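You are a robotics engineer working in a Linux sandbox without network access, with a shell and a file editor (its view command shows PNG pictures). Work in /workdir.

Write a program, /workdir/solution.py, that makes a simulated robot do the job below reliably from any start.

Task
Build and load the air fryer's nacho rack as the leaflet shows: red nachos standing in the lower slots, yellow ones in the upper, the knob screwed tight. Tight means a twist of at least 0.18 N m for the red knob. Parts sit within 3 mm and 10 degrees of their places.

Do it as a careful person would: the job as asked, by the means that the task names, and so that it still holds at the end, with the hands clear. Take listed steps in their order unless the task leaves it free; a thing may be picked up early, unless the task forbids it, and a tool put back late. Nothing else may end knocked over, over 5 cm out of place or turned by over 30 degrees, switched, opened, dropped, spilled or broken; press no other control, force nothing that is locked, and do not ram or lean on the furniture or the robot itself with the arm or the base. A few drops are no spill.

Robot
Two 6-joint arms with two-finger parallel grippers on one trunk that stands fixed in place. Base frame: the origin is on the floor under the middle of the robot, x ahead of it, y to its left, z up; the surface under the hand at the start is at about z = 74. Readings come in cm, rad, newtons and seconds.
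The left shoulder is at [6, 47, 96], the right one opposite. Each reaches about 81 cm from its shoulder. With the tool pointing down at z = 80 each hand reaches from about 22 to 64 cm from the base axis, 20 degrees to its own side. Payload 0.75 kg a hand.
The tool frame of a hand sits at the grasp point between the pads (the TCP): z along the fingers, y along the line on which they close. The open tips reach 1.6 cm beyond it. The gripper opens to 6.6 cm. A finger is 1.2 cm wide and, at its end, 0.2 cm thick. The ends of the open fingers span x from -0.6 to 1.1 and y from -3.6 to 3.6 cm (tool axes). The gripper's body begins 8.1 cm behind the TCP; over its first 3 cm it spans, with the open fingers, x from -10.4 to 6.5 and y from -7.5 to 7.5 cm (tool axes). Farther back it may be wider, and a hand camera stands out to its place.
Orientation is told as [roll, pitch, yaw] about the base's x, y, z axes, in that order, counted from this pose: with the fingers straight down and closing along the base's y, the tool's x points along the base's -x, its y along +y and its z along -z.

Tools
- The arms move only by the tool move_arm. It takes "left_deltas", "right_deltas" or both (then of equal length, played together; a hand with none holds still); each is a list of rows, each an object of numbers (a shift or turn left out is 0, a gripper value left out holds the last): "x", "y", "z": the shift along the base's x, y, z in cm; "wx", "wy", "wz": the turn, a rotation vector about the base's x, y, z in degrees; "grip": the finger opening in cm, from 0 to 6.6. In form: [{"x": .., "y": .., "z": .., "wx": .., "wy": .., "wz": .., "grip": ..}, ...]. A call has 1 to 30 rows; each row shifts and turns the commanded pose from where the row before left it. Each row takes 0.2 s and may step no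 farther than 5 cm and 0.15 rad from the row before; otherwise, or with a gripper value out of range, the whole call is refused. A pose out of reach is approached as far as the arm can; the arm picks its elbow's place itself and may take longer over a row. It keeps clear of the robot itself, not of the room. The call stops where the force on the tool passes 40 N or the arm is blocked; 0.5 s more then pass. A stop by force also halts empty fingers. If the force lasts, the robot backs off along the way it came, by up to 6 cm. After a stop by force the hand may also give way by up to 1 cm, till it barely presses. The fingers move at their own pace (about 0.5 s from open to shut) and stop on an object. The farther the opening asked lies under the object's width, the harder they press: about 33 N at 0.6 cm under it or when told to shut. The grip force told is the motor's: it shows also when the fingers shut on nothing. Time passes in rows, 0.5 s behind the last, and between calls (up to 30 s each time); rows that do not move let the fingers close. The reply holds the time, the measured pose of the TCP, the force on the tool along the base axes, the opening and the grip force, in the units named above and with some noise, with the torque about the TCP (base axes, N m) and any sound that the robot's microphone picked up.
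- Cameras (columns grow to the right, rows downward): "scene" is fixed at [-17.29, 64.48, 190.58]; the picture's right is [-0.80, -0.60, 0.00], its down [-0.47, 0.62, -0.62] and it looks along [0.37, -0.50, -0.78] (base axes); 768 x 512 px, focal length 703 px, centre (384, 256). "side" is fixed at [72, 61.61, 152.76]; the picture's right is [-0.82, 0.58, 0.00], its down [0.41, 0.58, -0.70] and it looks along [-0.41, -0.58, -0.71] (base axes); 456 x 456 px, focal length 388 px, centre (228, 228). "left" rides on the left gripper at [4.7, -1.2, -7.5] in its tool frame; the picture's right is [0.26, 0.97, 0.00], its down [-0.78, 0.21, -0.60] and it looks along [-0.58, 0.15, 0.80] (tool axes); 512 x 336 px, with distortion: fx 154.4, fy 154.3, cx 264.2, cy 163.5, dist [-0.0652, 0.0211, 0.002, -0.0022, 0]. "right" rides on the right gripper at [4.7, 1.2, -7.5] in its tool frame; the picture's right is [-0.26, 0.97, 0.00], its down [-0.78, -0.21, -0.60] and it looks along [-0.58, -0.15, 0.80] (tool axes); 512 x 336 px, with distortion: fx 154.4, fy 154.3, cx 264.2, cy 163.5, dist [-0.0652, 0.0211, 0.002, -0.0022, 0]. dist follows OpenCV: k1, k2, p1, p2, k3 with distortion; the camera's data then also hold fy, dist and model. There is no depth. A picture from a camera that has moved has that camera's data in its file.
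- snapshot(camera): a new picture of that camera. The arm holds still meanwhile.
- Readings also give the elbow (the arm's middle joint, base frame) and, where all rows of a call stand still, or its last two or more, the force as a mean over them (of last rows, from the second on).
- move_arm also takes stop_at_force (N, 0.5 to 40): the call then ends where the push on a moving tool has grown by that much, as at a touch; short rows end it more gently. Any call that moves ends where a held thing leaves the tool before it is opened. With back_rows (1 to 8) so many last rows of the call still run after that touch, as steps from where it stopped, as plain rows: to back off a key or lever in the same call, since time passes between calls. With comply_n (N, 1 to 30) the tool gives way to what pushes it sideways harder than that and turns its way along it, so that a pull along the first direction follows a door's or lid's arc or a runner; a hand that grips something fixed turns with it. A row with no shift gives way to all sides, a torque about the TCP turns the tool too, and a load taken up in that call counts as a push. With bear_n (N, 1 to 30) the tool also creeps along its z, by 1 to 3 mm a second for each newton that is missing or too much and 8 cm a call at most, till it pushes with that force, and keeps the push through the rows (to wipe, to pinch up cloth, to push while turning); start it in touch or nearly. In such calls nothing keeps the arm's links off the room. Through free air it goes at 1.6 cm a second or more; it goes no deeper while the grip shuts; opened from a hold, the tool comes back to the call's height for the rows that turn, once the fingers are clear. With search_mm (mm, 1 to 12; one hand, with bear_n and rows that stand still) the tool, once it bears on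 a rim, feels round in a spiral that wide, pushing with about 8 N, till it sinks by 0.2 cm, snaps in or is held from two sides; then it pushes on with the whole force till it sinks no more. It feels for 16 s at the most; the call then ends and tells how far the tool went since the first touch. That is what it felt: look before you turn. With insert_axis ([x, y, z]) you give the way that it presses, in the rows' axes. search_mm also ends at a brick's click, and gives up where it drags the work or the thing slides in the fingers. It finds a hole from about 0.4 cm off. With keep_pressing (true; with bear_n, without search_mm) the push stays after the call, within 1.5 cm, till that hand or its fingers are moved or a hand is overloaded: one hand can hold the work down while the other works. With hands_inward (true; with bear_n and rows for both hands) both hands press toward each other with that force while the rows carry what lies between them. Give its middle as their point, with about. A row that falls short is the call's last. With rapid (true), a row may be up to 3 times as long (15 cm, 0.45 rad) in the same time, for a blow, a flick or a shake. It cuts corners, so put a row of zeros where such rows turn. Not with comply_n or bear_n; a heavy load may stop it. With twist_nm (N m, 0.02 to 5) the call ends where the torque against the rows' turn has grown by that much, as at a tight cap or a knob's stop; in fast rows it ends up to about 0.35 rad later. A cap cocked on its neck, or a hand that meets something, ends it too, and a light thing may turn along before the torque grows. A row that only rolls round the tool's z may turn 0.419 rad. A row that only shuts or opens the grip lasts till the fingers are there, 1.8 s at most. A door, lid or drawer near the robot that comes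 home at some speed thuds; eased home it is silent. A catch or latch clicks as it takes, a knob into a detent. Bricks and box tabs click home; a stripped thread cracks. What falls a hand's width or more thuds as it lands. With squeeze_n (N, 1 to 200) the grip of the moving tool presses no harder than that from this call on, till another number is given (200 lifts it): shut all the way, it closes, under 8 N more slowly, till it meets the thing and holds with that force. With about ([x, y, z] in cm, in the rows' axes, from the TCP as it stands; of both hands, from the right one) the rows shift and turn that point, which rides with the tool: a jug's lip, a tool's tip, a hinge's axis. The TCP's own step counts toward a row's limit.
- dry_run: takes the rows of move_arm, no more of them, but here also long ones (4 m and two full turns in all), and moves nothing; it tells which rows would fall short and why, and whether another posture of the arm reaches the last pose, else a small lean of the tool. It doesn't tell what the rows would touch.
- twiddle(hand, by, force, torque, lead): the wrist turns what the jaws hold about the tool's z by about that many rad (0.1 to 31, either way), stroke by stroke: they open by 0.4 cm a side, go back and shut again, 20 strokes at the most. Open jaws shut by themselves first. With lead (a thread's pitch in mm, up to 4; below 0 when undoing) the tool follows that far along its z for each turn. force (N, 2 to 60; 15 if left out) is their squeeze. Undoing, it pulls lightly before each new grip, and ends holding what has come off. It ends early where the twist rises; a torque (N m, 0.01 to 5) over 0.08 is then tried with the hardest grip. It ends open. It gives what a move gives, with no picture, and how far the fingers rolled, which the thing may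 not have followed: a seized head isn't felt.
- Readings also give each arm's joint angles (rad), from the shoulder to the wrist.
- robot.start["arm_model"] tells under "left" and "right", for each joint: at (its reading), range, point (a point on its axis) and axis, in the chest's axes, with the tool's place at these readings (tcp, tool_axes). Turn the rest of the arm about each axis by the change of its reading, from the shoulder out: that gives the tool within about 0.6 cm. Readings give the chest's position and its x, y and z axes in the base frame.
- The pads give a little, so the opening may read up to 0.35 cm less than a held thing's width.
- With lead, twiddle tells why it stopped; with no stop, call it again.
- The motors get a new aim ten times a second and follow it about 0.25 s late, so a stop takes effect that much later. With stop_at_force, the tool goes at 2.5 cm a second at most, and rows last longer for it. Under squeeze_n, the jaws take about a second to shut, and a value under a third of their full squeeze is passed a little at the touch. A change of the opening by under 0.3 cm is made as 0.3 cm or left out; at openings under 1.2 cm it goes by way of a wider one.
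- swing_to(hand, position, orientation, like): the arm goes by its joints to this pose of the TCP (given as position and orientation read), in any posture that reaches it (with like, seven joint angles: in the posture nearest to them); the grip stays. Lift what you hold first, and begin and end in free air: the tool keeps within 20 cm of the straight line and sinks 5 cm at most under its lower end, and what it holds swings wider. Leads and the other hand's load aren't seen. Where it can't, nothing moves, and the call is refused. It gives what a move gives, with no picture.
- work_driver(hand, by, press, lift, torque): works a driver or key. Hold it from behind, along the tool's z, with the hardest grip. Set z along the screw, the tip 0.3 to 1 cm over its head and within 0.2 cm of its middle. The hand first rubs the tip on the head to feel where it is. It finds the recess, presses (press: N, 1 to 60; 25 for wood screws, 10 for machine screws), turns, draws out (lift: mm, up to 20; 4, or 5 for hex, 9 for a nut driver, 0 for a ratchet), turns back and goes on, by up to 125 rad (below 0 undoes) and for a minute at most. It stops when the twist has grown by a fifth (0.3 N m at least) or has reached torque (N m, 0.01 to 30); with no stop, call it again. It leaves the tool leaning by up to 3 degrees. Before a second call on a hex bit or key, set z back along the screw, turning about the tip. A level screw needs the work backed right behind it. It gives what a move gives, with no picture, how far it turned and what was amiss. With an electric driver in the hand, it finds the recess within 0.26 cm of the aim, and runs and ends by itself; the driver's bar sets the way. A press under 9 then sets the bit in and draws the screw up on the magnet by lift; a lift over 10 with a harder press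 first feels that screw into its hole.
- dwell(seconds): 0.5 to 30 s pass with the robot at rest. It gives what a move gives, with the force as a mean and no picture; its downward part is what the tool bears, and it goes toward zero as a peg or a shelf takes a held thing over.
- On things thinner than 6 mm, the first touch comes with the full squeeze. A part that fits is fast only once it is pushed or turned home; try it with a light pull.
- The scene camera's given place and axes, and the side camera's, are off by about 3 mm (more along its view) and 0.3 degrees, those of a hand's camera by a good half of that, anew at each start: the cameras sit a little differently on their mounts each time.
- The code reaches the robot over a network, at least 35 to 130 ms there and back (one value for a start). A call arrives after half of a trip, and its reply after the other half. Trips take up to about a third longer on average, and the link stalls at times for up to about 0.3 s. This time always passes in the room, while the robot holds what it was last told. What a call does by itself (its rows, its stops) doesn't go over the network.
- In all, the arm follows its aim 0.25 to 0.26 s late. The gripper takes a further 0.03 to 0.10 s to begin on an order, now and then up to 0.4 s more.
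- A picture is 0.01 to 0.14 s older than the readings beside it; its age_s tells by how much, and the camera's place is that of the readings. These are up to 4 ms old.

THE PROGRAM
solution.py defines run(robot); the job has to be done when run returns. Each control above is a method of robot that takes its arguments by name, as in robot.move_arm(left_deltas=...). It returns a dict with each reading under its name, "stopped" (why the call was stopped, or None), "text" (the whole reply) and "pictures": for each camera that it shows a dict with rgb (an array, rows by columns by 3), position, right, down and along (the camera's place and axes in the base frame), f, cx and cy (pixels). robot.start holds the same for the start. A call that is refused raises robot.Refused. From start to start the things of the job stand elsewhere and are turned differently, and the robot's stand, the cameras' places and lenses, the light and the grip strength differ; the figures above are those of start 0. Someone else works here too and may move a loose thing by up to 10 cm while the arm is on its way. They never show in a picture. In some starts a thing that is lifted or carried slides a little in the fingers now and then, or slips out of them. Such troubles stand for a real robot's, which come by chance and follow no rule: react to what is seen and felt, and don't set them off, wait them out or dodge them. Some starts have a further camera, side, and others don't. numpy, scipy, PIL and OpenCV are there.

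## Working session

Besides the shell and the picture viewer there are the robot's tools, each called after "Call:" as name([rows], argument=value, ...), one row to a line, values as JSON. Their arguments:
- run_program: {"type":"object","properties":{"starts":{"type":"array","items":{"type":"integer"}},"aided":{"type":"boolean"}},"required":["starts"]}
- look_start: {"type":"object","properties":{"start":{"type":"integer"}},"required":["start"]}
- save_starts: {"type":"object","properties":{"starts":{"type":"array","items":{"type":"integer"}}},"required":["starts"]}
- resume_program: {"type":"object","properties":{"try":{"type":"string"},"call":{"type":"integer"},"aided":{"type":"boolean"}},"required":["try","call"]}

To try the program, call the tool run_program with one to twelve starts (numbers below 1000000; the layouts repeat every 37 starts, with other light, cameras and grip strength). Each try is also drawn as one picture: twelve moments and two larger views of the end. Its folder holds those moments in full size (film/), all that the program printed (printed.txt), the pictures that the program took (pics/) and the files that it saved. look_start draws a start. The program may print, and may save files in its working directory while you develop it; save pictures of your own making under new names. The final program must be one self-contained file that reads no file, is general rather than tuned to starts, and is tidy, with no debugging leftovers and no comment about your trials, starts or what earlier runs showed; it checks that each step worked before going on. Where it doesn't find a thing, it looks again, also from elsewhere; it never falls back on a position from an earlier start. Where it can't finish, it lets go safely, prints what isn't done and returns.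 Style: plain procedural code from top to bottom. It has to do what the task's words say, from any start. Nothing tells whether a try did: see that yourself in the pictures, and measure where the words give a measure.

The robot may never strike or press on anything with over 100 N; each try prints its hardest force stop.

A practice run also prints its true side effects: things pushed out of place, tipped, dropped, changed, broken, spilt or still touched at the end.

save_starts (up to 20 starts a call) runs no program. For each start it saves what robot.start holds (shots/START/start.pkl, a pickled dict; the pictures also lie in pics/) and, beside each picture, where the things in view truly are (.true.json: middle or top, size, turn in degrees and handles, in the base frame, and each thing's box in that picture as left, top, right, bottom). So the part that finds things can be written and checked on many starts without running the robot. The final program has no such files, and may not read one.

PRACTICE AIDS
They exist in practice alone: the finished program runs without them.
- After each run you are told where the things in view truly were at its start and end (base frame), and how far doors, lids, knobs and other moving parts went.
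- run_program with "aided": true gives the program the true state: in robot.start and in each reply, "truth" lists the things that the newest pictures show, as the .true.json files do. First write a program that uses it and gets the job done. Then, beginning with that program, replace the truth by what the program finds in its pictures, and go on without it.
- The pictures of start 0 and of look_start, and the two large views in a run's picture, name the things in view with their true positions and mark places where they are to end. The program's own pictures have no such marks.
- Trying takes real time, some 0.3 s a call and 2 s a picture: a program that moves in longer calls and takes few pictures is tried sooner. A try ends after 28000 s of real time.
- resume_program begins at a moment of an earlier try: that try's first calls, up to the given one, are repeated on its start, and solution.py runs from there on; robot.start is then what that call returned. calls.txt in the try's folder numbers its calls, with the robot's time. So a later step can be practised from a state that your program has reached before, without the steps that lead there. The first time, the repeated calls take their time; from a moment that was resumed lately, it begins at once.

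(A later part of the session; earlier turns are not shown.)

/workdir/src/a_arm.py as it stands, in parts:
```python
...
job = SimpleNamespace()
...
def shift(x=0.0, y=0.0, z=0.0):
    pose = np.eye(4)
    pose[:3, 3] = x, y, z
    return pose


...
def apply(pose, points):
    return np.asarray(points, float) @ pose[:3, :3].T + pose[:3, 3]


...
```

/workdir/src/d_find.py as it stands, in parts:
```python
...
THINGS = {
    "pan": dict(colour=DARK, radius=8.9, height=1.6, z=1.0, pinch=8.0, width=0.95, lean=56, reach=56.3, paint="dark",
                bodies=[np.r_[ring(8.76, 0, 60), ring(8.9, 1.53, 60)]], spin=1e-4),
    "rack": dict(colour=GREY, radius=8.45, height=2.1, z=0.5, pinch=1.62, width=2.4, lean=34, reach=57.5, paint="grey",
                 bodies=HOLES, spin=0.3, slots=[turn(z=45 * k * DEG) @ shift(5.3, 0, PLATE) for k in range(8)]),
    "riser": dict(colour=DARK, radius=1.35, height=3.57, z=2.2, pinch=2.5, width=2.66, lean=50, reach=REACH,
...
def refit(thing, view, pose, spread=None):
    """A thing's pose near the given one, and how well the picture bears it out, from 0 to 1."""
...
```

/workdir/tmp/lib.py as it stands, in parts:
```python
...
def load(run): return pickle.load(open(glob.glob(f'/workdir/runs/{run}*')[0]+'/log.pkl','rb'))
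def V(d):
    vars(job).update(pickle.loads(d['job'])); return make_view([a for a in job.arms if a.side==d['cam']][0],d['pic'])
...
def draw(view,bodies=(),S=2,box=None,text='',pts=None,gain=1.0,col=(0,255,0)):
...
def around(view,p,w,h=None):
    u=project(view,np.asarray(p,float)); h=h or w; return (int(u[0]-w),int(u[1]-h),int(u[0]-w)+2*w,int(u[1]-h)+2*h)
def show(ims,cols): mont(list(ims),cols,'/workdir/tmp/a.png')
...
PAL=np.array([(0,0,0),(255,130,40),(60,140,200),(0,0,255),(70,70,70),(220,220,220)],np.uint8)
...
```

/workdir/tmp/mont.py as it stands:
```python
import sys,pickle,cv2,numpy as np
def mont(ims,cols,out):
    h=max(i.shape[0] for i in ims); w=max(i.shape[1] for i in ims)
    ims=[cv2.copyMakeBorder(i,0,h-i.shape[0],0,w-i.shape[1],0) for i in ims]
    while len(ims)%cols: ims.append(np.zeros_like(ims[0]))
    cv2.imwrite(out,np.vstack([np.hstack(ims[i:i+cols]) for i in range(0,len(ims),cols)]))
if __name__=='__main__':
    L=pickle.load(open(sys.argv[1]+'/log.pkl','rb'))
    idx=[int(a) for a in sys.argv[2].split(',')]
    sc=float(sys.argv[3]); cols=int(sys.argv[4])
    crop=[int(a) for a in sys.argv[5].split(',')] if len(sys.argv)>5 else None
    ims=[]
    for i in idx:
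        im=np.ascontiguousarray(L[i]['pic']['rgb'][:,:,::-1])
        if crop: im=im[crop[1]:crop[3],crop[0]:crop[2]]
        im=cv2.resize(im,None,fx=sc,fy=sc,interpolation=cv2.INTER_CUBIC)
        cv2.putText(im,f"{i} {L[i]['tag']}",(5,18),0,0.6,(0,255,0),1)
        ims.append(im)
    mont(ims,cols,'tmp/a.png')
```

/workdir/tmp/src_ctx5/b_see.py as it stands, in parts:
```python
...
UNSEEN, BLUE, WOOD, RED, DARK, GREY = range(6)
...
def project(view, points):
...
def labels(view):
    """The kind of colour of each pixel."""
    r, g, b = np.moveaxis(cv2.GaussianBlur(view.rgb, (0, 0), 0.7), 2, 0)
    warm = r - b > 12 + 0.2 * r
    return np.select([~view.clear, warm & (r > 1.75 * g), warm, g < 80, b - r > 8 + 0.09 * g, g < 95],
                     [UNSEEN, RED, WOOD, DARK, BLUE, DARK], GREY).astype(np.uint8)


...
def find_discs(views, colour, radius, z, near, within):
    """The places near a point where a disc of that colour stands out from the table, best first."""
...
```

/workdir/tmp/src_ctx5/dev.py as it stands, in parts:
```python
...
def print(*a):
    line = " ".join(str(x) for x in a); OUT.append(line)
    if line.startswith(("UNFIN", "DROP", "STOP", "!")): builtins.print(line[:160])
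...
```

```bash
cd /workdir; cat src/e_hand.py src/f_stack.py
```

```text
# ---------------------------------------------------------------- gripping and carrying

PINCH = 1.0
HOUSING = np.r_[[(x, y, -8.1) for x in np.linspace(-10.4, 6.5, 12) for y in np.linspace(-7.5, 7.5, 9)],
                [(x, y, z) for x, z in ((6.5, -6.2), (5.2, -6.6), (4.0, -7.0)) for y in (-3, -1.5, 0, 1.5, 3)]]


def pinch_at(point, yaw, lean):
    """The tool's pose that has the point between the fingers' ends."""
    return tool_at(point, yaw, lean) @ shift(z=-PINCH)


def comfortable(arm, pose, reach=REACH):
    q = inverse(arm, pose)
    return reaches(arm, pose, reach) and 0.33 < q[4] < 2.1 and abs(q[3]) < 1.85 and abs(q[5]) < 2.9


def at_cells(field, points):
    """The values that a map of the table has under the points."""
    cells = np.rint((points - job.floor.points[0, 0]) / CELL).astype(int).clip(0, len(field) - 1)
    return field[cells[..., 0], cells[..., 1]]


def awkwardness(arm, pose, opening, without):
    """What counts against a grip: a wrist turned far round, and a hand near the table or the things on it."""
    fingers = np.concatenate([(FINGER + (0, opening / 2, 0)) * (1, side, 1) for side in (-1, 1)])
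    points = apply(pose, np.r_[fingers, HOUSING])
    things = np.array(obstacles(without) + [(*job.pan.pose[:2, 3], 0.3 if job.top == TIP else 1.4, job.table + job.top)])
    beside = np.linalg.norm(points[:, None, :2] - things[:, :2], axis=2) - things[:, 2]
    foreign = at_cells(job.floor.room, points) + 0.3 * (points[:, 2] - job.table)
    clearance = min(np.maximum(beside, points[:, None, 2] - things[:, 3]).min(), foreign.min(),
                    points[len(fingers):, 2].min() - job.table)
    return 2 * abs(wrap(yaw_of(pose) - bearing(arm.shoulder, pose[:3, 3]))) + 25 * max(0.0, 1.1 - clearance)


def grip_costs(arm, part, foot, lean, yaws, rise):
    """For each yaw, how awkward it is to hold the part with its foot at a place and to raise it from there."""
    poses = [pinch_at(np.add(foot, (0, 0, part.pinch)), yaw, lean) for yaw in yaws]
    without = [part, job.pan] if foot[2] > job.table + 0.5 else [part]
    return np.array([awkwardness(arm, pose, part.width + 2, without)
                     if comfortable(arm, pose, part.reach) and comfortable(arm, shift(z=rise) @ pose, part.reach)
                     else np.inf for pose in poses])


def plan_grip(arm, part, foot, rise, twist=None, step=10, most=90):
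    """The cheapest way to take a part and set it down with its foot at a place: cost, grip here, grip there.

    twist, if given, is the turn that the part must get, up to quarter turns. The grips tried lie step degrees
    apart and lean by most degrees at most.
    """
    yaws, best = yaw_of(part.pose) + np.arange(0, 360, step) * DEG, (np.inf, None, None)
    for lean in np.arange(0, min(part.lean, most) + 1, 2) * DEG:
        if lean / DEG > best[0]:
            break
        costs = (grip_costs(arm, part, part.pose[:3, 3], lean, yaws, min(rise, 4))[:, None]
                 + grip_costs(arm, part, foot, lean, yaws + (twist or 0.0), rise) + lean / DEG)
        if twist is not None:
            costs[abs(wrap(yaws[:, None] - yaws, 90 * DEG)) > DEG] = np.inf
        i, j = np.unravel_index(costs.argmin(), costs.shape)
        if costs[i, j] < best[0]:
            best = (costs[i, j], pinch_at(part.pose[:3, 3] + (0, 0, part.pinch), yaws[i], lean),
                    pinch_at(np.add(foot, (0, 0, part.pinch)), yaws[j] + (twist or 0.0), lean))
    return best


def look_closely(arm, part, grasp):
    """Look at a part from just above its grip. Returns whether it is still there."""
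    open_to(arm, part.width + 2)
    travel(arm, grasp @ shift(z=-3.2), rest=1)
    view = look(arm)
    if not see_again(job.tier if part is job.pan and job.tier else part, view):
        return False
    if part is job.pan and not job.tier:
        see_post(view)
    if part.name == "rack":
        square_up(view, part)
    return True


def close_in(arm, grasp, width, force=FIRM):
    """Go down to a grip from just above it, and shut the fingers. Returns whether they hold a thing of that width."""
    glide(arm, shift(z=1.1) @ grasp, speed=8.0)
    lower(arm, grasp, 0.6)
    if shut_on(arm, width, force):
        if VERBOSE: print('  took', arm.opening, err(arm, grasp)) #DEV
        return True
    print('MISSED', DEV.n, width, arm.opening, err(arm, grasp)) #DEV
    let_go(arm, width)
    return False


def in_fingers(arm, pose):
    """The pose, in the tool's frame, of a thing that was at a pose and has been gripped about its middle."""
    held = inv(where(arm)) @ pose
    held[1, 3] = 0.0
    return held


def take_part(arm, part, grasp, force=FIRM):
    """Grip a part that the hand is above. Returns its pose in the hand, or None."""
    grasp = shift(*part.pose[:3, 3] + (0, 0, part.pinch) - apply(grasp, (0, 0, PINCH))) @ grasp
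    return in_fingers(arm, part.pose) if close_in(arm, grasp, part.width, force) else None


def let_go(arm, width):
    """Open the fingers and draw them back."""
    open_to(arm, min(max(width, arm.opening) + 1.2, WIDE))
    glide(arm, shift(z=2) @ where(arm) @ shift(z=-2.0), speed=10.0, rest=1)


def set_down(arm, part, held, end):
    """Put a held part on the table and let go."""
    travel(arm, shift(z=1.5) @ end, speed=12.0)
    lower(arm, shift(z=-0.05) @ end, 0.6)
    pose = where(arm) @ held
    part.pose = placed(*pose[:2, 3], job.table, yaw_of(pose))
    let_go(arm, part.width)


def carry(arm, part, spot):
    """Move a small part to a free spot on the table."""
    for _ in range(4):
        locate(arm, part)
        cost, grasp, end = plan_grip(arm, part, spot, 5.0)
        need(cost < np.inf, "the %s is out of reach" % part.name)
        print('carry', part.name, arm.side, round(cost, 1), six(grasp @ DOWN), six(end @ DOWN)) #DEV
        held = take_part(arm, part, grasp) if look_closely(arm, part, grasp) else None
        if held is not None:
            try:
                return set_down(arm, part, held, end)
            except Dropped:
                part.pose = shift(*where(arm)[:2, 3], job.table)
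    raise Unfinished("the %s could not be moved" % part.name)


# ---------------------------------------------------------------- making room

def free_cells(radius, without):
    """The table's cells, and at each the gap that a disc there leaves to the other things."""
    points = job.floor.points
    gaps = [apart(points.T, thing).T - thing[2] for thing in obstacles(without)]
    return points, np.min(gaps + [job.floor.room], 0) - radius


def small_parts():
    return [part for part in job.loose if part.radius < 2]


def pan_route(main, most):
    """Straight legs along which the pan slides to within a distance of the main arm, and as near the other as may be."""
    points, gaps = free_cells(job.pan.radius, [job.pan] + small_parts())
    gaps = np.minimum(gaps, job.floor.edge - 5.7)
    cost = 0.3 * np.maximum(11 - job.floor.edge, 0) + 1.4 * np.maximum(8.5 - job.floor.edge, 0)
    cost += 0.6 * np.maximum(3 - gaps, 0)
    for arm in job.arms:
        distance = apart(points.T, arm.shoulder).T
        cost += 3 * np.maximum(distance - (most if arm is main else 67), 0) + (arm is not main) * np.maximum(distance - 57, 0)
    for part in small_parts():
        cost += 1.5 * (apart(points.T, part.pose[:3, 3]).T < 12)
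    route, ends = [job.pan.pose[:3, 3]], points[gaps > 0.8]
    for _ in range(3):
        ways = route[-1] + (ends - route[-1]) * np.linspace(0, 1, 30)[:, None, None]
        open_way = at_cells(gaps, ways).min(0) >= min(0.8, at_cells(gaps, route[-1]) - 0.2)
        gains = np.where(open_way, at_cells(cost, route[-1]) - at_cells(cost, ends), 0) - 0.02 * apart(ends.T, route[-1])
        if len(ends) == 0 or gains.max() < 2.5:
            break
        route.append(ends[gains.argmax()])
    return route


def side_spot(arm, part, way):
    """A free place for a small part, well within the arm's reach and away from the pan's way."""
    points, gaps = free_cells(part.radius, [part])
    distance = apart(points.T, arm.shoulder).T
    cost = (4 * np.maximum(4 - gaps, 0) + 4 * np.maximum(3.5 - job.floor.edge, 0) + 2 * np.maximum(distance - 53, 0)
            + 2 * np.maximum(28 - distance, 0) + 0.1 * apart(points.T, part.pose[:3, 3]).T
            + 2 * np.maximum(17 - np.min([apart(points.T, point).T for point in way], 0), 0))
    for other in job.arms:
        cost += 100 * (side_of(other) * apply(inv(other.stand.pose), points)[..., 1] > -7)
    return points[np.unravel_index(cost.argmin(), cost.shape)]


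def nearer_arm(pose):
    return min(job.arms, key=lambda arm: apart(arm.shoulder, pose[:3, 3]))


def slide_pan(spot):
    """Slide the pan straight to a spot, by its post or the hub of the upper rack: it is too heavy to lift."""
    arm = min(job.arms, key=lambda arm: plan_grip(arm, job.pan, spot, 0.0)[0])
    expected = job.pan.pose[:3, 3]
    locate(arm, job.pan)
    cost, grasp, end = plan_grip(arm, job.pan, spot, 0.0, 0.0)
    if grasp is None:
        cost, grasp, end = plan_grip(arm, job.pan, spot, 0.0)
    need(cost < np.inf, "the pan is out of reach")
    if apart(expected, job.pan.pose[:3, 3]) > 2 or not look_closely(arm, job.pan, grasp):
        return
    held = take_part(arm, job.pan, grasp)
    if held is not None:
        print('slide', arm.side, six(grasp @ DOWN), six(end @ DOWN)) #DEV
        try:
            glide(arm, shift(z=where(arm)[2, 3] - end[2, 3]) @ end, speed=7.0, rest=1)
        except Dropped:
            pass
        if VERBOSE: print('  slid', err(arm, end), arm.force, arm.opening) #DEV
        pose = where(arm) @ held
        pose = placed(*pose[:2, 3], job.table, yaw_of(pose))
        if job.tier:
            job.tier.pose = pose @ inv(job.pan.pose) @ job.tier.pose
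        job.pan.pose = pose
        let_go(arm, job.pan.width)
        locate(arm, job.pan)


def bring_pan(main, most=54.5):
    """Move the pan to where the arms reach it, and the small parts out of its way."""
    for _ in range(12):
        route = pan_route(main, most)
        print('pan route', np.array(route)[:, :2].round(1).tolist(), np.array([apart(a.shoulder, route[-1]) for a in job.arms]), main.side) #DEV
        if len(route) == 1:
            return
        way = np.concatenate([np.linspace(a, b, 12) for a, b in zip(route, route[1:])])
        for part in small_parts():
            if apart(way[2:].T, part.pose[:3, 3]).min() < 11.5:
                arm = nearer_arm(part.pose)
                carry(arm, part, side_spot(arm, part, way))
        slide_pan(route[1])


# ---------------------------------------------------------------- stacking on the post

def feel_post(arm):
    """Find how the square post is turned: the jaws come closest when they lie flat on two of its sides."""
    pan, felt, turns = job.pan, [], np.arange(90) * DEG
    locate(arm, pan)
    for _ in range(12):
        grasp = plan_grip(arm, pan, pan.pose[:3, 3], 0.0, step=90)[1]
        need(grasp is not None, "the pan is out of reach")
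        if not felt:
            if not look_closely(arm, pan, grasp) or take_part(arm, pan, grasp) is None:
                locate(arm, pan)
                continue
        else:
            glide(arm, grasp)
            if not shut_on(arm, pan.width):
                felt = []
                let_go(arm, pan.width)
                continue
        felt = felt[-1:] + [(yaw_of(where(arm)), arm.opening)]
        print('feel', round(felt[-1][0] / DEG), arm.opening) #DEV
        middle = apply(where(arm) @ in_fingers(arm, shift(z=pan.pinch) @ pan.pose), (0, 0, 0))
        open_to(arm, pan.width + 2)
        if felt[-1][1] < 0.83:
            pan.pose = placed(*middle[:2], pan.pose[2, 3], felt[-1][0])
            glide(arm, shift(z=4) @ where(arm))
            if look_closely(arm, pan, grasp):
                return
            felt = []
            continue
        misfit = sum(weight * (0.8 * (abs(np.cos(turns - yaw)) + abs(np.sin(turns - yaw))) - 0.05 - width) ** 2
                     for weight, (yaw, width) in zip((3, 1), felt[::-1]))
        pan.pose = placed(*middle[:2], pan.pose[2, 3], turns[misfit.argmin()])
    raise Unfinished("the pan's post was not found")


def in_hand(arm, part, held):
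    """Look at a held part, since it may have slid in the fingers."""
    view = look(arm)
    seen, merit = refit(part, view, view.tool @ held, (0.3, 0.3, 0.3, 0.05, 0.05, part.spin / 3))
    if VERBOSE: print('  in hand', six(inv(view.tool @ held) @ seen)) #DEV
    return held if merit < 0.45 else inv(view.tool) @ seen


def sink(arm, goal, step, slack=0.55):
    """Lower the tool to the goal; where the held part rests on an edge, stir it till it goes on."""
    left = lower(arm, goal, step)
    for radius in (0.12, 0.2, 0.3, 0.4):
        if left < slack:
            break
        print('wiggle', DEV.n, radius, err(arm, goal), arm.force) #DEV
        wiggle(arm, radius, 0.4 * radius)
        if where(arm)[2, 3] - goal[2, 3] < left - 0.15:
            left = lower(arm, goal, step)
    return left < slack


def slide_on(arm, seated, seat):
    """Lower a held part over the post till the tool is at its seated pose. Returns whether it got there."""
    stages = (TIP + 0.15, 0.5), (SHOULDER + 0.15, 0.4), (SHOULDER - 1.0, 0.3), (seat, 0.9)
    return all(sink(arm, shift(z=height - seat) @ seated, step) for height, step in stages)


def try_on_post(arm, part, seat):
    """Take a part and slide it down the post, till its foot is at the given height. Returns whether it got there."""
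    locate(arm, part)
    foot, rise = job.pan.pose[:3, 3] + (0, 0, seat), TIP + 1.5 - seat
    grasp = plan_grip(arm, part, foot, rise)[1]
    need(grasp is not None, "the %s is out of reach" % part.name)
    if not look_closely(arm, part, grasp):
        return False
    twist = yaw_of(job.pan.pose) - yaw_of(part.pose) if part.name == "rack" else None
    cost, grasp, end = plan_grip(arm, part, foot, rise, twist)
    print('put', part.name, arm.side, round(cost, 1), six(grasp @ DOWN), six(end @ DOWN)) #DEV
    held = take_part(arm, part, grasp)
    if held is None:
        return False
    grasp = where(arm)
    travel(arm, shift(z=rise) @ end, rest=1, speed=14.0)
    held = in_hand(arm, part, held)
    yaw = yaw_of(where(arm) @ held)
    if twist is not None:
        yaw += wrap(yaw_of(job.pan.pose) - yaw, 90 * DEG)
    if slide_on(arm, placed(*foot, yaw) @ inv(held), seat):
        part.pose = placed(*foot, yaw)
        let_go(arm, part.width)
        return True
    glide(arm, shift(z=rise) @ end, speed=5.0)
    set_down(arm, part, held, grasp)
    return False


def put_on_post(arm, part):
    """Put a rack or the riser on the post, on top of what is there."""
    seat = job.pan.height if job.tier else BOSS
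    for _ in range(4):
        if part.name == "rack":
            feel_post(arm)
        else:
            locate(arm, job.pan)
        try:
            if try_on_post(arm, part, seat):
                break
        except Dropped:
            part.pose = shift(*where(arm)[:2, 3], job.table)
    else:
        raise Unfinished("the %s did not go on the post" % part.name)
    job.loose = [other for other in job.loose if other is not part]
    part.foot, job.pan.height = seat, seat + part.height
    if part.name == "rack":
        job.tier = part
        locate(arm, part)
        print('tier', six(part.pose)) #DEV
        need(abs(part.pose[2, 3] - job.table - seat) < 0.55, "the rack is not seated")
    if part is job.riser:
        job.pan.pinch = SHOULDER - 0.25
    elif seat > BOSS:
        job.pan.pinch, job.pan.width = seat + part.pinch, part.width


# ---------------------------------------------------------------- the knob

THREAD, TIGHT = 0.55, 0.26


def set_knob(arm):
    """Take the knob and set it on the post's threaded tip. Returns its pose in the hand, or None."""
    knob, seat = job.knob, job.pan.height
    locate(arm, job.pan)
    foot = job.pan.pose[:3, 3] + (0, 0, seat + THREAD)
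    locate(arm, knob)
    cost, grasp, end = plan_grip(arm, knob, foot, 2.0, step=45, most=0)
    print('knob', arm.side, round(cost, 1)) #DEV
    if cost > 20:
        carry(arm, knob, side_spot(arm, knob, [foot]))
        return None
    held = take_part(arm, knob, grasp) if look_closely(arm, knob, grasp) else None
    if held is None:
        return None
    grasp = where(arm)
    travel(arm, shift(z=2.0) @ end, rest=1)
    held = in_hand(arm, knob, held)
    resting = placed(*foot, yaw_of(where(arm) @ held)) @ inv(held)
    lower(arm, shift(z=TIP + 0.15 - seat - THREAD) @ resting, 0.5)
    if sink(arm, resting, 0.25, 0.4):
        print('knob rests', err(arm, resting)) #DEV
        knob.pose = resting @ held
        return held
    glide(arm, shift(z=2.0) @ end, speed=5.0)
    set_down(arm, knob, held, grasp)
    return None


def regrip_knob(arm):
    """Grip the knob on the post anew, with the wrist turned far back. Returns its pose in the hand, or None."""
    knob = job.knob
    for _ in range(3):
        yaw = bearing(arm.shoulder, knob.pose[:3, 3]) + 125 * DEG
        grasp = pinch_at(apply(knob.pose, (0, 0, knob.pinch)), yaw + wrap(yaw_of(knob.pose) - yaw, 45 * DEG), 0)
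        held = take_part(arm, knob, grasp, GENTLE) if look_closely(arm, knob, grasp) else None
        if held is not None:
            return held
        locate(arm, job.pan)
        bring_pan(arm)
        knob.pose = placed(*job.pan.pose[:2, 3], knob.pose[2, 3], yaw_of(knob.pose))
    return None


def tighten(arm, friction):
    """Turn on in small steps, pressing so that the pan stays. Returns whether the twist has come up to TIGHT."""
    bear(arm, 2.2)
    twists = [0.0, 0.0]
    while len(twists) < 16 and np.mean(twists[-3:]) < TIGHT:
        roll(arm, 1.5 * DEG, 1, rest=3)
        twists.append(arm.twist - friction)
    print('tighten', np.array(twists[2:]), 'friction', round(friction, 2)) #DEV
    return np.mean(twists[-3:]) >= TIGHT


def turn_knob(arm, held):
    """Screw the knob down stroke by stroke. Returns whether it is tight."""
    knob, frictions, tight = job.knob, [], False
    for _ in range(20):
        squeeze(arm, FIRM)
        bear(arm, 1.0)
        roll(arm, 0.1, 1, rest=3)
        frictions.append(arm.twist)
        if roll(arm, 2.55 - arm.q[5], 30, twist_nm=0.12):
            tight = tighten(arm, max(np.median(frictions), 0.03))
        pose = where(arm) @ held
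        knob.pose = placed(*pose[:2, 3], knob.pose[2, 3], yaw_of(pose))
        print('stroke', DEV.n, 'q5', round(arm.q[5], 2), six(knob.pose), 'over seat', round(knob.pose[2, 3] - job.pan.pose[2, 3] - job.pan.height, 2), round(frictions[-1], 2), arm.opening, [(t['centre'], t['yaw']) for t in truth('pan')]) #DEV
        bear(arm, 0.7)
        squeeze(arm, GENTLE)
        let_go(arm, knob.width)
        held = None if tight else regrip_knob(arm)
        if held is None:
            return tight
    let_go(arm, knob.width)
    raise Unfinished("the knob does not come tight")


def screw_knob(arm):
    """Screw the knob on the post, tight."""
    knob = job.knob
    for _ in range(6):
        try:
            held = set_knob(arm)
            if held is None:
                continue
            job.loose = [other for other in job.loose if other is not knob]
            knob.foot, job.top = job.pan.height, job.pan.height + knob.height
            if turn_knob(arm, held):
                break
        except Dropped:
            pass
        knob.foot, knob.pose = 0.0, shift(*where(arm)[:2, 3], job.table)
    else:
        raise Unfinished("the knob did not go on the post")
    job.pan.pinch, job.pan.width = knob.foot + knob.pinch, knob.width
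    view = locate(arm, job.pan)[-1]
    see_again(knob, view)
    print('knob over seat', knob.pose[2, 3] - job.pan.pose[2, 3] - knob.foot) #DEV
    need(knob.pose[2, 3] - job.pan.pose[2, 3] < knob.foot + 0.4, "the knob is tight but not down on the rack")
```

```bash
cd /workdir; cat src/g_nacho.py src/h_run.py; cat tmp/full.py tmp/sm.sh tmp/res.py tmp/lib.py
```

```text
# ---------------------------------------------------------------- the nachos

NACHO_PINCH, NACHO_WIDTH, NACHO_OPENING, NACHO_PLAY = 2.9, 0.3, 1.8, 0.19


def slot_pose(holder, k):
    pose = holder.pose @ holder.slots[k]
    return placed(*pose[:3, 3], yaw_of(pose))


def slot_grip(arm, pose, lean, rise, pinch=NACHO_PINCH):
    """The better of the two ways to hold a nacho that stands at the pose: its cost and the tool's pose."""
    best = np.inf, None
    for flip in (0, np.pi):
        grasp = pinch_at(apply(pose, (0, 0, pinch)), yaw_of(pose) + flip, lean)
        if comfortable(arm, grasp, 57.6) and comfortable(arm, shift(z=rise) @ grasp):
            cost = awkwardness(arm, grasp, NACHO_OPENING, [job.pan, arm.stand])
            if cost < best[0]:
                best = cost, grasp
    return best


def plan_nacho(arm, sources, targets):
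    """The cheapest move from one of some slots to one of others, each given as holder and number, or None."""
    best = 60.0, None
    for lean in np.arange(0, 35, 2) * DEG:
        if lean / DEG > best[0] or not sources or not targets:
            break
        ends = [min(((*slot_grip(arm, slot_pose(*slot), lean, 2.8), slot) for slot in slots), key=lambda end: end[0])
                for slots in (sources, targets)]
        cost = ends[0][0] + ends[1][0] + lean / DEG
        if cost < best[0]:
            best = cost, SimpleNamespace(arm=arm, lean=lean, source=ends[0][2], target=ends[1][2], cost=cost,
                                         grasp=ends[0][1], end=ends[1][1])
    return best[1]


def see_nacho(views, colour, pose, others=(), spread=(0.4, 0.08, 0.03, 0.04, 0.02, 0.02)):
    """The pose of a nacho that stands near the given one, or None. Edges in front of the others are not used."""
    def paint(view):
        image = PAINTS[colour](view)
        for other in others:
            image[cover(view, apply(other, NACHO))] = np.nan
        return image

    seen, share, count = fit(views, paint, [NACHO], pose, spread, (5, 3, 2, 1.5))
    if VERBOSE: print('  nacho', six(inv(pose) @ seen), round(share, 2), count) #DEV
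    return seen if share > 0.3 and count > 8 else None


def take_nacho(arm, holder, k, grasp):
    """Take the nacho out of a slot. Returns its pose in the hand, or None."""
    before = slot_pose(holder, k)
    open_to(arm, NACHO_OPENING)
    travel(arm, shift(z=3.2) @ grasp if reaches(arm, shift(z=3.2) @ grasp) else grasp @ shift(z=-3.2), rest=1)
    view = look(arm)
    if not see_again(holder, view):
        locate(arm, holder)
        return None
    pose = slot_pose(holder, k)
    seen = see_nacho([view], holder.load[k], pose)
    if seen is not None:
        pose = pose @ shift(*(inv(pose) @ seen)[:2, 3])
    if not close_in(arm, pose @ inv(before) @ grasp, NACHO_WIDTH):
        return None
    held = inv(where(arm)) @ pose
    held = shift(y=-apply(held, (0, 0, NACHO_PINCH))[1]) @ held
    glide(arm, shift(z=2.5) @ where(arm), speed=8.0)
    return held


def set_nacho(arm, holder, k, end, held, colour):
    """Stand the held nacho in a slot and let go. Returns whether it went in."""
    for _ in range(3):
        flip = turn(z=np.pi * round((yaw_of(end @ held) - yaw_of(slot_pose(holder, k))) / np.pi))
        travel(arm, shift(z=2.8) @ slot_pose(holder, k) @ flip @ inv(held), rest=1)
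        view = look(arm)
        see_nacho([view], colour, view.tool @ held, (), (0.3, 0.02, 0.3, 0.01, 0.15, 0.01)) #DEV
        if not see_again(holder, view):
            locate(arm, holder)
            continue
        seated = slot_pose(holder, k) @ flip @ inv(held)
        lower(arm, shift(z=1.55) @ seated, 0.5)
        left = lower(arm, seated, 0.55)
        if VERBOSE: print('  set', err(arm, seated)) #DEV
        if left < 0.6:
            let_go(arm, NACHO_WIDTH)
            return True
        print('NOT IN', DEV.n, left) #DEV
        glide(arm, shift(z=2.8) @ seated, speed=6.0)
    return False


def move_nacho(move):
    arm, (source, i), (target, j) = move.arm, move.source, move.target
    colour = source.load[i]
    print('nacho', DEV.n, arm.side, colour, source.name, i, '->', j, 'lean', round(move.lean / DEG), 'cost', round(move.cost, 1)) #DEV
    try:
        held = take_nacho(arm, source, i, move.grasp)
        if held is None:
            return
        source.load[i] = None
        if set_nacho(arm, target, j, move.end, held, colour):
            target.load[j] = colour
            view = look(arm); see_again(target, view); see_nacho([view], colour, slot_pose(target, j)) #DEV
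        else:
            need(set_nacho(arm, source, i, move.grasp, held, colour), "a nacho went into no slot")
            source.load[i] = colour
    except Dropped:
        source.load[i] = None
        look(arm); mark('drop%d' % DEV.n) #DEV


def inspect_tier(arm):
    """See which nachos stand in the topmost rack. Returns how far each is off its place along its slot."""
    tier, views = job.tier, []
    open_to(arm, WIDE)
    locate(arm, tier)
    for aside in (-65, 0, 65):
        middle = apply(tier.pose, (0, 0, 2.2))
        travel(arm, vantage(arm, middle, 19, bearing(arm.shoulder, middle) + aside * DEG, 30 * DEG), rest=1)
        view = look(arm)
        if see_again(tier, view):
            view.pose = inv(tier.pose) @ view.pose
            views.append(view)
    if not views:
        return [np.inf] * 8
    tier.load = [nacho_colour(views, slot) for slot in tier.slots]
    offsets = []
    for slot, colour in zip(tier.slots, tier.load):
        others = [other for other, there in zip(tier.slots, tier.load) if there and other is not slot]
        seen = see_nacho(views, colour, slot, others) if colour else slot
        offsets.append(np.inf if seen is None else apart(seen[:3, 3], slot[:3, 3]))
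        print('  slot', colour, None if seen is None else six(inv(slot) @ seen)) #DEV
    print('inspect', DEV.n, len(views), np.array(offsets), true_radii()) #DEV
    return offsets


def read_stand(arm):
    """See which nachos are in the arm's stand."""
    stand, views = arm.stand, []
    open_to(arm, WIDE)
    locate(arm, stand)
    for along in (-6, 5):
        travel(arm, vantage(arm, apply(stand.pose, (along, 0, 2)), 17, yaw_of(stand.pose) - side_of(arm) * 75 * DEG), rest=1)
        views.append(look(arm))
        see_again(stand, views[-1])
    stand.load = [nacho_colour(views, slot_pose(stand, k)) for k in range(8)]
    print('stand', arm.side, six(stand.pose), stand.load) #DEV


def slide_stand(arm, distance):
    """Slide the arm's stand along its length, by the nacho in its nearest slot or by that slot's walls."""
    stand = arm.stand
    pinch, width = (NACHO_PINCH - 0.6, NACHO_WIDTH) if stand.load[0] else (0.85, 0.8)
    before = slot_pose(stand, 0)
    grasp = min((slot_grip(arm, before, lean * DEG, 2.5, pinch) for lean in (0, 10, 20)), key=lambda grip: grip[0])[1]
    need(grasp is not None, "the nacho stand is out of reach")
    open_to(arm, width + 1.5)
    travel(arm, shift(z=3.5) @ grasp, rest=1)
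    if see_again(stand, look(arm)) and close_in(arm, slot_pose(stand, 0) @ inv(before) @ grasp, width):
        start = where(arm)
        glide(arm, shift(*distance * stand.pose[:3, 0]) @ start, speed=4.0, rest=1)
        stand.pose = shift(*where(arm)[:2, 3] - start[:2, 3]) @ stand.pose
        let_go(arm, width)
    locate(arm, stand)


def draw_stand(arm):
    """Draw the stand nearer, if the arm does not reach all of its nachos."""
    read_stand(arm)
    arm.stand.home = arm.stand.pose
    for _ in range(3):
        ahead, aside = apply(inv(arm.stand.pose), arm.shoulder)[:2] - arm.stand.slots[7][:2, 3]
        excess = -ahead - np.sqrt(57.0 ** 2 - max(abs(aside) - 3, 8) ** 2)
        print('excess', excess) #DEV
        if excess < 0:
            return
        slide_stand(arm, -excess - 0.6)


def return_stand(arm):
    """Push the stand back to where it was."""
    for _ in range(3):
        distance = (inv(arm.stand.pose) @ arm.stand.home)[0, 3]
        print('stand off by', distance) #DEV
        if distance < 1.5:
            return
        slide_stand(arm, distance)


def next_move(main, colour):
    """The next move that brings a nacho of that colour into an empty slot of the topmost rack, or None.

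    The other arm goes first, since it reaches only the slots on its side. Where those are too few, the main
    arm moves nachos on from them.
    """
    other, tier = next(arm for arm in job.arms if arm is not main), job.tier
    empty = [(tier, k) for k in range(8) if tier.load[k] is None]
    stock = {arm.side: [(arm.stand, k) for k in range(8) if arm.stand.load[k] == colour] for arm in job.arms}
    if not stock[other.side]:
        return plan_nacho(main, stock[main.side], empty)
    near = [(tier, k) for k in range(8) if tier.load[k] and plan_nacho(other, stock[other.side], [(tier, k)])]
    return plan_nacho(other, stock[other.side], empty) or plan_nacho(main, near, empty)


def fill_tier(main, colour):
    """Stand a nacho of that colour in each slot of the topmost rack, and set anew those that are off their places."""
    tier = job.tier
    for _ in range(5):
        for _ in range(30):
            move = next_move(main, colour)
            if move is None:
                break
            move_nacho(move)
        offsets = inspect_tier(main)
        if max(offsets) < NACHO_PLAY and tier.load == [colour] * 8:
            return
        if max(offsets) < NACHO_PLAY and not next_move(main, colour): return print('! MISSING', tier.load) #DEV
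        for k in range(8):
            move = plan_nacho(main, [(tier, k)], [(tier, k)]) if offsets[k] >= NACHO_PLAY and tier.load[k] else None
            if move is not None:
                move_nacho(move)
    return print('! NOT IN PLACE', colour) #DEV
    raise Unfinished("the %s nachos are not all in place" % colour)


# ---------------------------------------------------------------- the job

def withdraw():
    """Let go of whatever is still held, and take both hands away."""
    for arm in job.arms:
        if arm.holding:
            lower(arm, shift(z=job.table + 2 - where(arm)[2, 3]) @ where(arm), 1.0)
            let_go(arm, arm.opening)
        park(arm)


def run(robot):
    to_do = ["pan", "lower rack", "riser", "red nachos", "upper rack", "knob", "yellow nachos", "stands back in place"]

    def done():
        print("done:", to_do.pop(0))
        mark(str(8 - len(to_do))) #DEV

    begin(robot)
    try:
        survey()
        main = nearer_arm(job.knob.pose)
        other = next(arm for arm in job.arms if arm is not main)
        job.main = main; mark('survey') #DEV
        bring_pan(main)
        done()
        put_on_post(main, main.rack)
        bring_pan(main)
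        done()
        put_on_post(nearer_arm(job.riser.pose), job.riser)
        done()
        for arm in job.arms:
            draw_stand(arm)
        fill_tier(main, "red")
        done()
        if apart(other.shoulder, job.pan.pose[:3, 3]) > 64:
            bring_pan(other, 61.0)
        put_on_post(other, other.rack)
        bring_pan(main)
        done()
        screw_knob(main)
        done()
        fill_tier(main, "yellow")
        done()
        for arm in job.arms:
            return_stand(arm)
        done()
    except (Unfinished, robot.Refused) as trouble:
        print("UNFINISHED", trouble, DEV.n) #DEV
        print("Not done: %s; %s." % (", ".join(to_do), trouble))
    withdraw()
def experiment(robot):
    global VERBOSE
    VERBOSE = True
    try: real_run(robot)
    except Exception:
        import traceback; print('! CRASH', DEV.n); print(traceback.format_exc())
#!/bin/bash
# sm.sh RUN [pattern]
for d in /workdir/runs/$1*; do echo "== $(basename $d)"; grep -E "${2:-^(inspect|tighten|knob over|MISS|NOT IN|wiggle|DROP|UNFIN|POSTURE|!|carry|stand off|Not done|Trace)}" $d/out.txt | cut -c1-170; done
import sys,pickle,glob
m=pickle.load(open(glob.glob(f'/workdir/runs/{sys.argv[1]}*')[0]+'/marks.pkl','rb')); n,b=m[sys.argv[2]]
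open('/workdir/tmp/blob.py','w').write(f'N0={n}\nBLOB={b!r}\n'); print(n,len(b),{k:v[0] for k,v in m.items()})
import sys,glob,pickle,json; sys.path.insert(0,'/workdir/tmp')
for _f in sorted(glob.glob('/workdir/src/[a-z]_*.py')): exec(compile(open(_f).read(),_f,'exec'))
from mont import mont
np.set_printoptions(precision=2,suppress=True,linewidth=160)
job.table=74.0; VERBOSE=False
def load(run): return pickle.load(open(glob.glob(f'/workdir/runs/{run}*')[0]+'/log.pkl','rb'))
def V(d):
    vars(job).update(pickle.loads(d['job'])); return make_view([a for a in job.arms if a.side==d['cam']][0],d['pic'])
def six(p): return np.r_[p[:3, 3], turn_of(turn(z=-yaw_of(p)) @ p)[:2] / DEG, yaw_of(p) / DEG]
def draw(view,bodies=(),S=2,box=None,text='',pts=None,gain=1.0,col=(0,255,0)):
    x0,y0,x1,y1=box if box is not None else (0,0,view.rgb.shape[1],view.rgb.shape[0])
    M=np.float32([[S,0,(.5-x0)*S-.5],[0,S,(.5-y0)*S-.5]])
    im=cv2.warpAffine(np.clip(view.rgb[...,::-1]*gain,0,255).astype(np.uint8),M,(int((x1-x0)*S),int((y1-y0)*S)),flags=cv2.INTER_CUBIC)
    P=[outline(view,b,2.0)[0] for b in bodies]+([np.asarray(pts)] if pts is not None else [])
    for p in P:
        for q in (project(view,p)-(x0,y0)+.5)*S-.5:
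            if abs(q).max()<5000: cv2.circle(im,(int(round(q[0])),int(round(q[1]))),1 if S>3 else 0,col,-1)
    cv2.putText(im,text,(3,12),0,.45,(0,255,255)); return im
def around(view,p,w,h=None):
    u=project(view,np.asarray(p,float)); h=h or w; return (int(u[0]-w),int(u[1]-h),int(u[0]-w)+2*w,int(u[1]-h)+2*h)
def show(ims,cols): mont(list(ims),cols,'/workdir/tmp/a.png')
def start_arms(s):
    st=pickle.load(open(f'/workdir/shots/{s}/start.pkl','rb')); job.arms=[new_arm(h,st) for h in ('left','right')]; take(st); return st
def fitdims(views,paint,make,x0,widths=(6,4,3,2,1.5,1.5)):
    x=np.array(x0,float); ims=[np.where(v.clear,gaussian_filter(paint(v),.6),np.nan) for v in views]
    for w in widths:
        E=[find_edges(v,im,make(x),w) for v,im in zip(views,ims)]
        def res(x):
            o=[]
            for v,(P,px,n,_) in zip(views,E):
                if not len(px): continue
                best=np.full(len(px),1e9)
                for b in make(x):
                    C=project(v,outline(v,b,0.5)[0]).astype(np.float32)
                    d=np.array([cv2.pointPolygonTest(C,(float(a),float(c)),True) for a,c in px]); best=np.where(abs(d)<abs(best),d,best)
                o.append(best)
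            return np.concatenate(o)
        r=least_squares(res,x,loss='cauchy',f_scale=w/4,diff_step=None,x_scale=1,jac=lambda x:np.array([(res(x+e*.01)-res(x-e*.01))/.02 for e in np.eye(len(x))]).T,max_nfev=8); x=r.x
    return x,np.median(abs(r.fun))
PAL=np.array([(0,0,0),(255,130,40),(60,140,200),(0,0,255),(70,70,70),(220,220,220)],np.uint8)
def topim(views,mid,half=50,z=75,S=2): return cv2.resize(PAL[top_view(views,mid,half,z)[1][::-1,::-1]],None,fx=S,fy=S,interpolation=0)
```

```bash
cd /workdir/tmp; cat > u1.py <<'EOF'
from lib import *
VERBOSE=True
L=load('036_start3')
for i,d in enumerate(L): print(i,d['n'],d['cam'],d['tag'])
print([ (t['name'],t['centre']) for t in (L[9]['truth'] if not isinstance(L[9]['truth'],dict) else L[9]['truth']['things'])][:4])
ims=[]
for i,d in enumerate(L):
    if 'look_over' in d['tag']:
        v=V(d); ims.append(draw(v,[apply(shift(30.7,-4.2,74),THINGS['riser']['bodies'][0])],S=1,text=str(i)))
show(ims[:12],3)
EOF
python3 u1.py | tail -45; cat ../runs/036_start3/out.txt | tail -30
```

```text
0 2 left calibrate<survey<real_run
1 4 left calibrate<survey<real_run
2 6 left calibrate<survey<real_run
3 8 left calibrate<survey<real_run
4 10 left calibrate<survey<real_run
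5 12 left calibrate<survey<real_run
6 14 left calibrate<survey<real_run
7 16 left calibrate<survey<real_run
8 18 left calibrate<survey<real_run
9 20 left look_over<survey<real_run
10 22 left look_over<survey<real_run
11 24 left look_over<survey<real_run
12 27 right calibrate<survey<real_run
13 29 right calibrate<survey<real_run
14 31 right calibrate<survey<real_run
15 33 right calibrate<survey<real_run
16 35 right calibrate<survey<real_run
17 37 right calibrate<survey<real_run
18 39 right calibrate<survey<real_run
19 41 right calibrate<survey<real_run
20 43 right calibrate<survey<real_run
21 45 right look_over<survey<real_run
22 47 right look_over<survey<real_run
23 49 right look_over<survey<real_run
24 52 left look_over<survey<real_run
25 54 left look_over<survey<real_run
26 56 left look_over<survey<real_run
27 59 right look_over<survey<real_run
28 61 right look_over<survey<real_run
29 63 right look_over<survey<real_run
30 66 left look_over<survey<real_run
31 68 left look_over<survey<real_run
32 70 left look_over<survey<real_run
33 73 right look_over<survey<real_run
34 75 right look_over<survey<real_run
35 77 right look_over<survey<real_run
[('black drip pan', [44.0, 0.7, 79.1]), ('round slotted rack', [59.2, 21.0, 75.0]), ('round slotted rack', [50.8, -19.1, 75.0]), ('black riser', [30.7, -4.2, 75.8])]
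  refit riser [ 66.12 -15.39  74.     0.     0.    -0.  ] 0.0 0
  refit riser [ 65.53 -18.7   74.     0.    -0.    -0.  ] 0.16 3
  refit riser [ 64.88 -17.39  74.     0.    -0.     0.  ] 0.08 2
  refit riser [ 66.   -19.42  74.     0.    -0.     0.  ] 0.18 3
  refit riser [48.41  7.72 74.    0.   -0.   -0.  ] 0.14 4
  refit riser [48.03  8.27 74.   -0.    0.   -0.  ] 0.24 7
  refit riser [49.28  6.45 74.   -0.    0.    0.  ] 0.17 5
  refit riser [45.29  9.45 74.   -0.    0.   -0.  ] 0.06 2
  refit riser [45.32 10.24 74.    0.    0.   -0.  ] 0.03 1
  refit riser [45.34  7.94 74.    0.   -0.    0.  ] 0.09 3
  refit riser [73.48 25.53 74.   -0.    0.   -0.  ] 0.1 3
  refit riser [72.83 25.83 74.   -0.   -0.    0.  ] 0.16 5
  refit riser [74.78 25.33 74.   -0.    0.    0.  ] 0.1 3
  refit riser [45.67 -7.08 74.   -0.   -0.    0.  ] 0.12 3
  refit riser [45.1  -7.51 74.   -0.   -0.   -0.  ] 0.08 2
  refit riser [45.59 -6.2  74.   -0.   -0.   -0.  ] 0.12 3
  refit riser [30.51 -5.46 74.    0.    0.   -0.  ] 0.44 7
  refit riser [30.45 -6.53 74.    0.   -0.   -0.  ] 0.11 2
  refit riser [30.21 -4.5  74.    0.    0.    0.  ] 0.56 5
  refit riser [50.7  -3.78 74.    0.    0.   -0.  ] 0.1 4
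  refit riser [50.57 -4.28 74.   -0.   -0.    0.  ] 0.12 5
  refit riser [50.93 -2.64 74.   -0.    0.   -0.  ] 0.14 6
  refit riser [46.87 -7.8  74.    0.    0.   -0.  ] 0.0 0
  refit riser [47.03 -9.03 74.    0.    0.    0.  ] 0.09 2
  refit riser [46.71 -6.83 74.   -0.   -0.    0.  ] 0.25 4
  refit riser [73.37 18.36 74.    0.    0.   -0.  ] 0.08 1
  refit riser [72.94 17.57 74.    0.    0.   -0.  ] 0.15 2
  refit riser [74.   19.89 74.   -0.    0.   -0.  ] 0.27 3
UNFINISHED not found: riser 77
Not done: pan, lower rack, riser, red nachos, upper rack, knob, yellow nachos, stands back in place; not found: riser.
```

View /workdir/tmp/a.png

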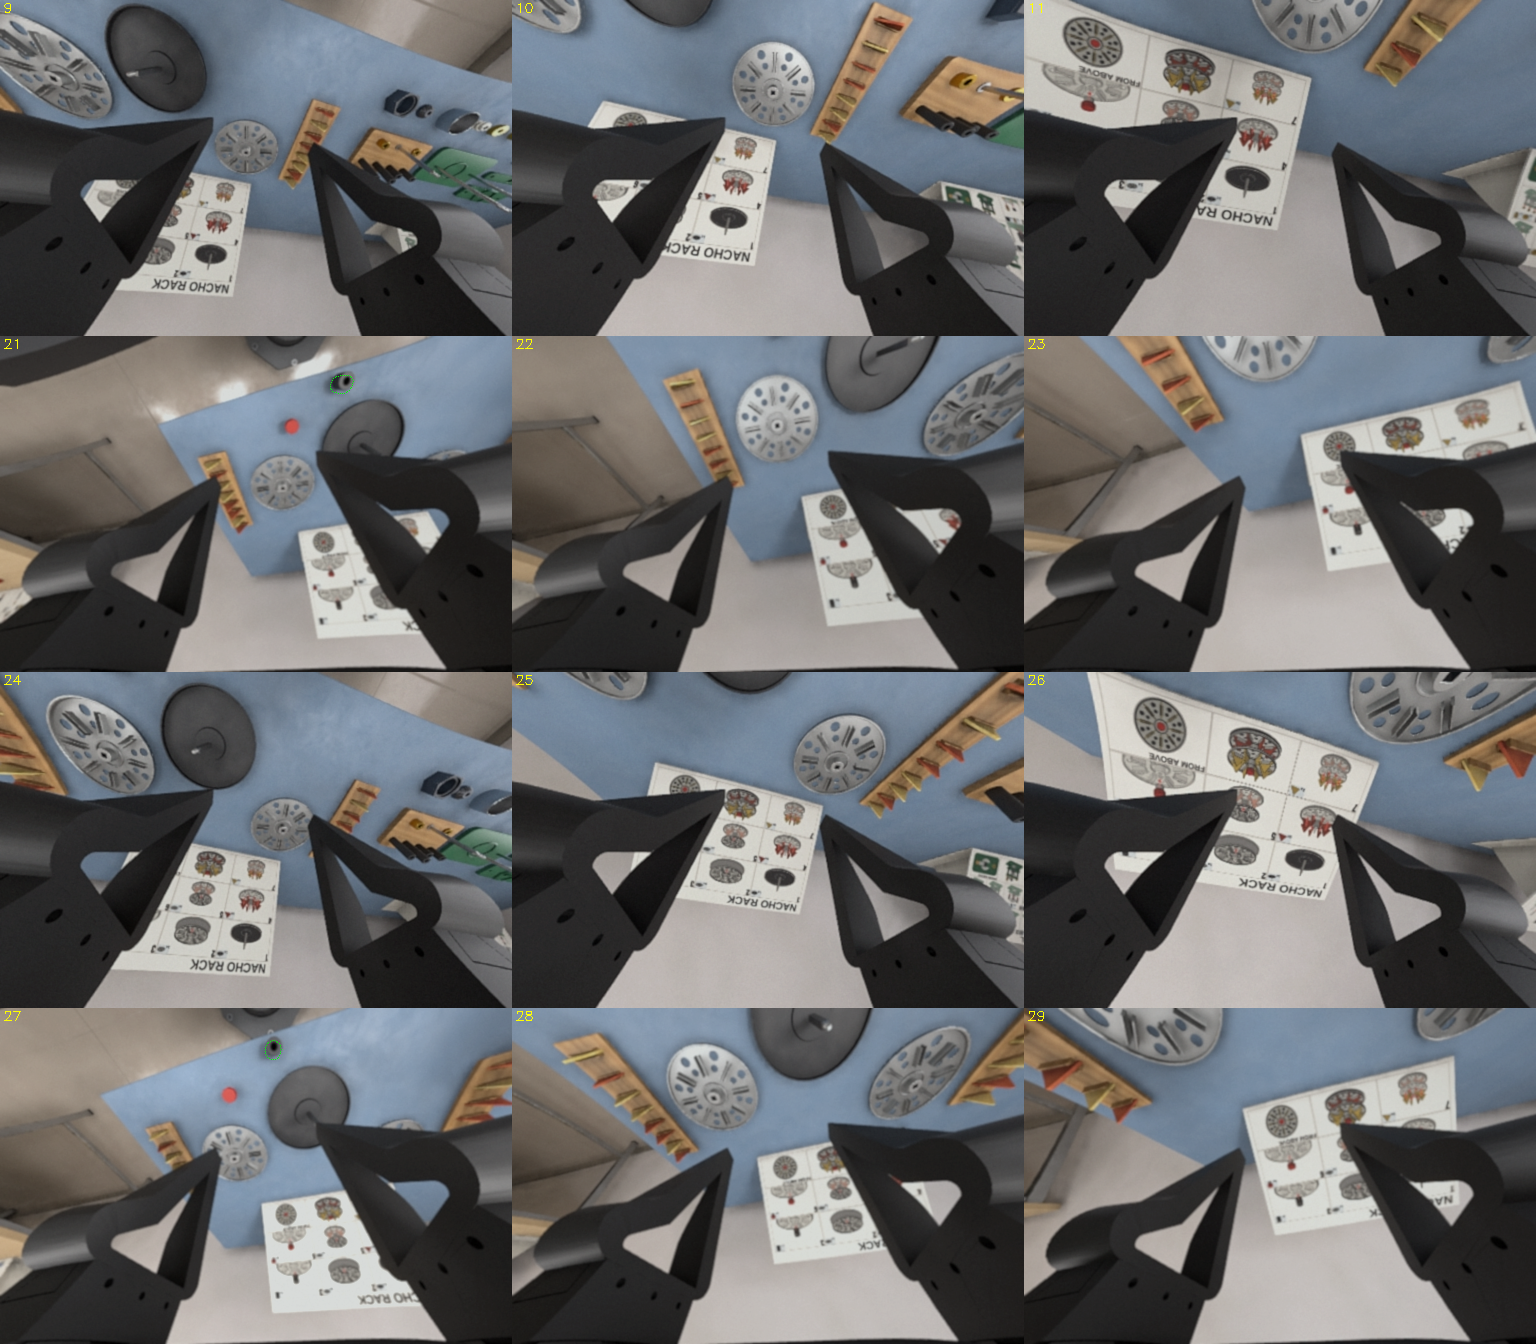

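```bash
cd /workdir/tmp; cat > u1.py <<'EOF'
from lib import *
VERBOSE=True
L=load('036_start3')
ims=[]
for i in (21,27,33):
    v=V(L[i]); vars(job).update(pickle.loads(L[35]['job']))
    b=around(v,(30.7,-4.2,75.5),25)
    ims.append(draw(v,[apply(shift(30.7,-4.2,74),THINGS['riser']['bodies'][0])],S=6,box=b,text=str(i)))
    lab=PAL[labels(v)][max(b[1],0):b[3],b[0]:b[2]]; ims.append(cv2.resize(lab,(300,300),interpolation=0))
    print(i,find_discs([v],DARK,1.35,76.2,np.array([55,0,74.]),45))
    print(refit(job.riser,v,shift(30.7,-4.2,74))[1])
    u=project(v,np.array([30.7,-4.2,75.5])).astype(int); print(v.rgb[u[1]-8:u[1]+9:2,u[0]-12:u[0]+13:2,2].astype(int))
show(ims,4)
EOF
python3 u1.py | tail -65
```

```text
21 [array([52.2, 28.4, 76.2]), array([39.8, -6.8, 76.2]), array([44.6,  7.6, 76.2]), array([41. ,  7.6, 76.2]), array([37. , -4.4, 76.2]), array([37.8,  5.6, 76.2])]
0.9259259259259259
[[142 128 117  95  55  44  71 115 116  92  85 114 121]
 [131 109  84  50  44  50 100 117  73  23  22  88 122]
 [115 103  67  43  43  63 113 104  35   5  16  85 121]
 [106  92  57  40  42  71 116  97  26   5  37 102 123]
 [101  88  55  40  43  69 115 106  57  43  85 116 134]
 [103  92  66  45  43  57 102 116 110 107 115 127 153]
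 [107  99  92  71  61  63  83 108 115 120 127 150 165]
 [115 107 109 108 114 123 121 121 124 137 152 163 169]
 [126 118 118 127 138 147 150 149 150 152 159 166 168]]
27 [array([50.6, -0.4, 76.2]), array([55.4, 40.4, 76.2]), array([46.2, -6. , 76.2]), array([44.2,  8. , 76.2]), array([39.4, -5.6, 76.2]), array([49. , -3.6, 76.2])]
0.1587301587301587
[[165 153 145 126 102  91  59  52  80 104 116 150 163]
 [151 137 130 107  98  69  16   9  44  95 112 143 162]
 [139 128 124 103  99  61   7   3  34  88 108 137 162]
 [133 127 121 102  98  73  17   5  47  94 111 140 161]
 [133 125 120 102 100  92  60  48  83 105 116 151 162]
 [134 126 121 110  95 102  99  96 103 110 133 156 163]
 [136 129 123 118  99  96 101 104 110 130 150 160 164]
 [144 133 127 124 124 117 117 132 142 154 160 163 168]
 [152 144 139 133 133 136 144 154 160 162 162 164 169]]
33 [array([48.6,  5.6, 76.2]), array([41.4,  7.6, 76.2]), array([45. , -7.6, 76.2]), array([30.6, -5.6, 76.2]), array([38.2,  5.6, 76.2]), array([51.4,  2.4, 76.2])]
0.4761904761904761
[]
```

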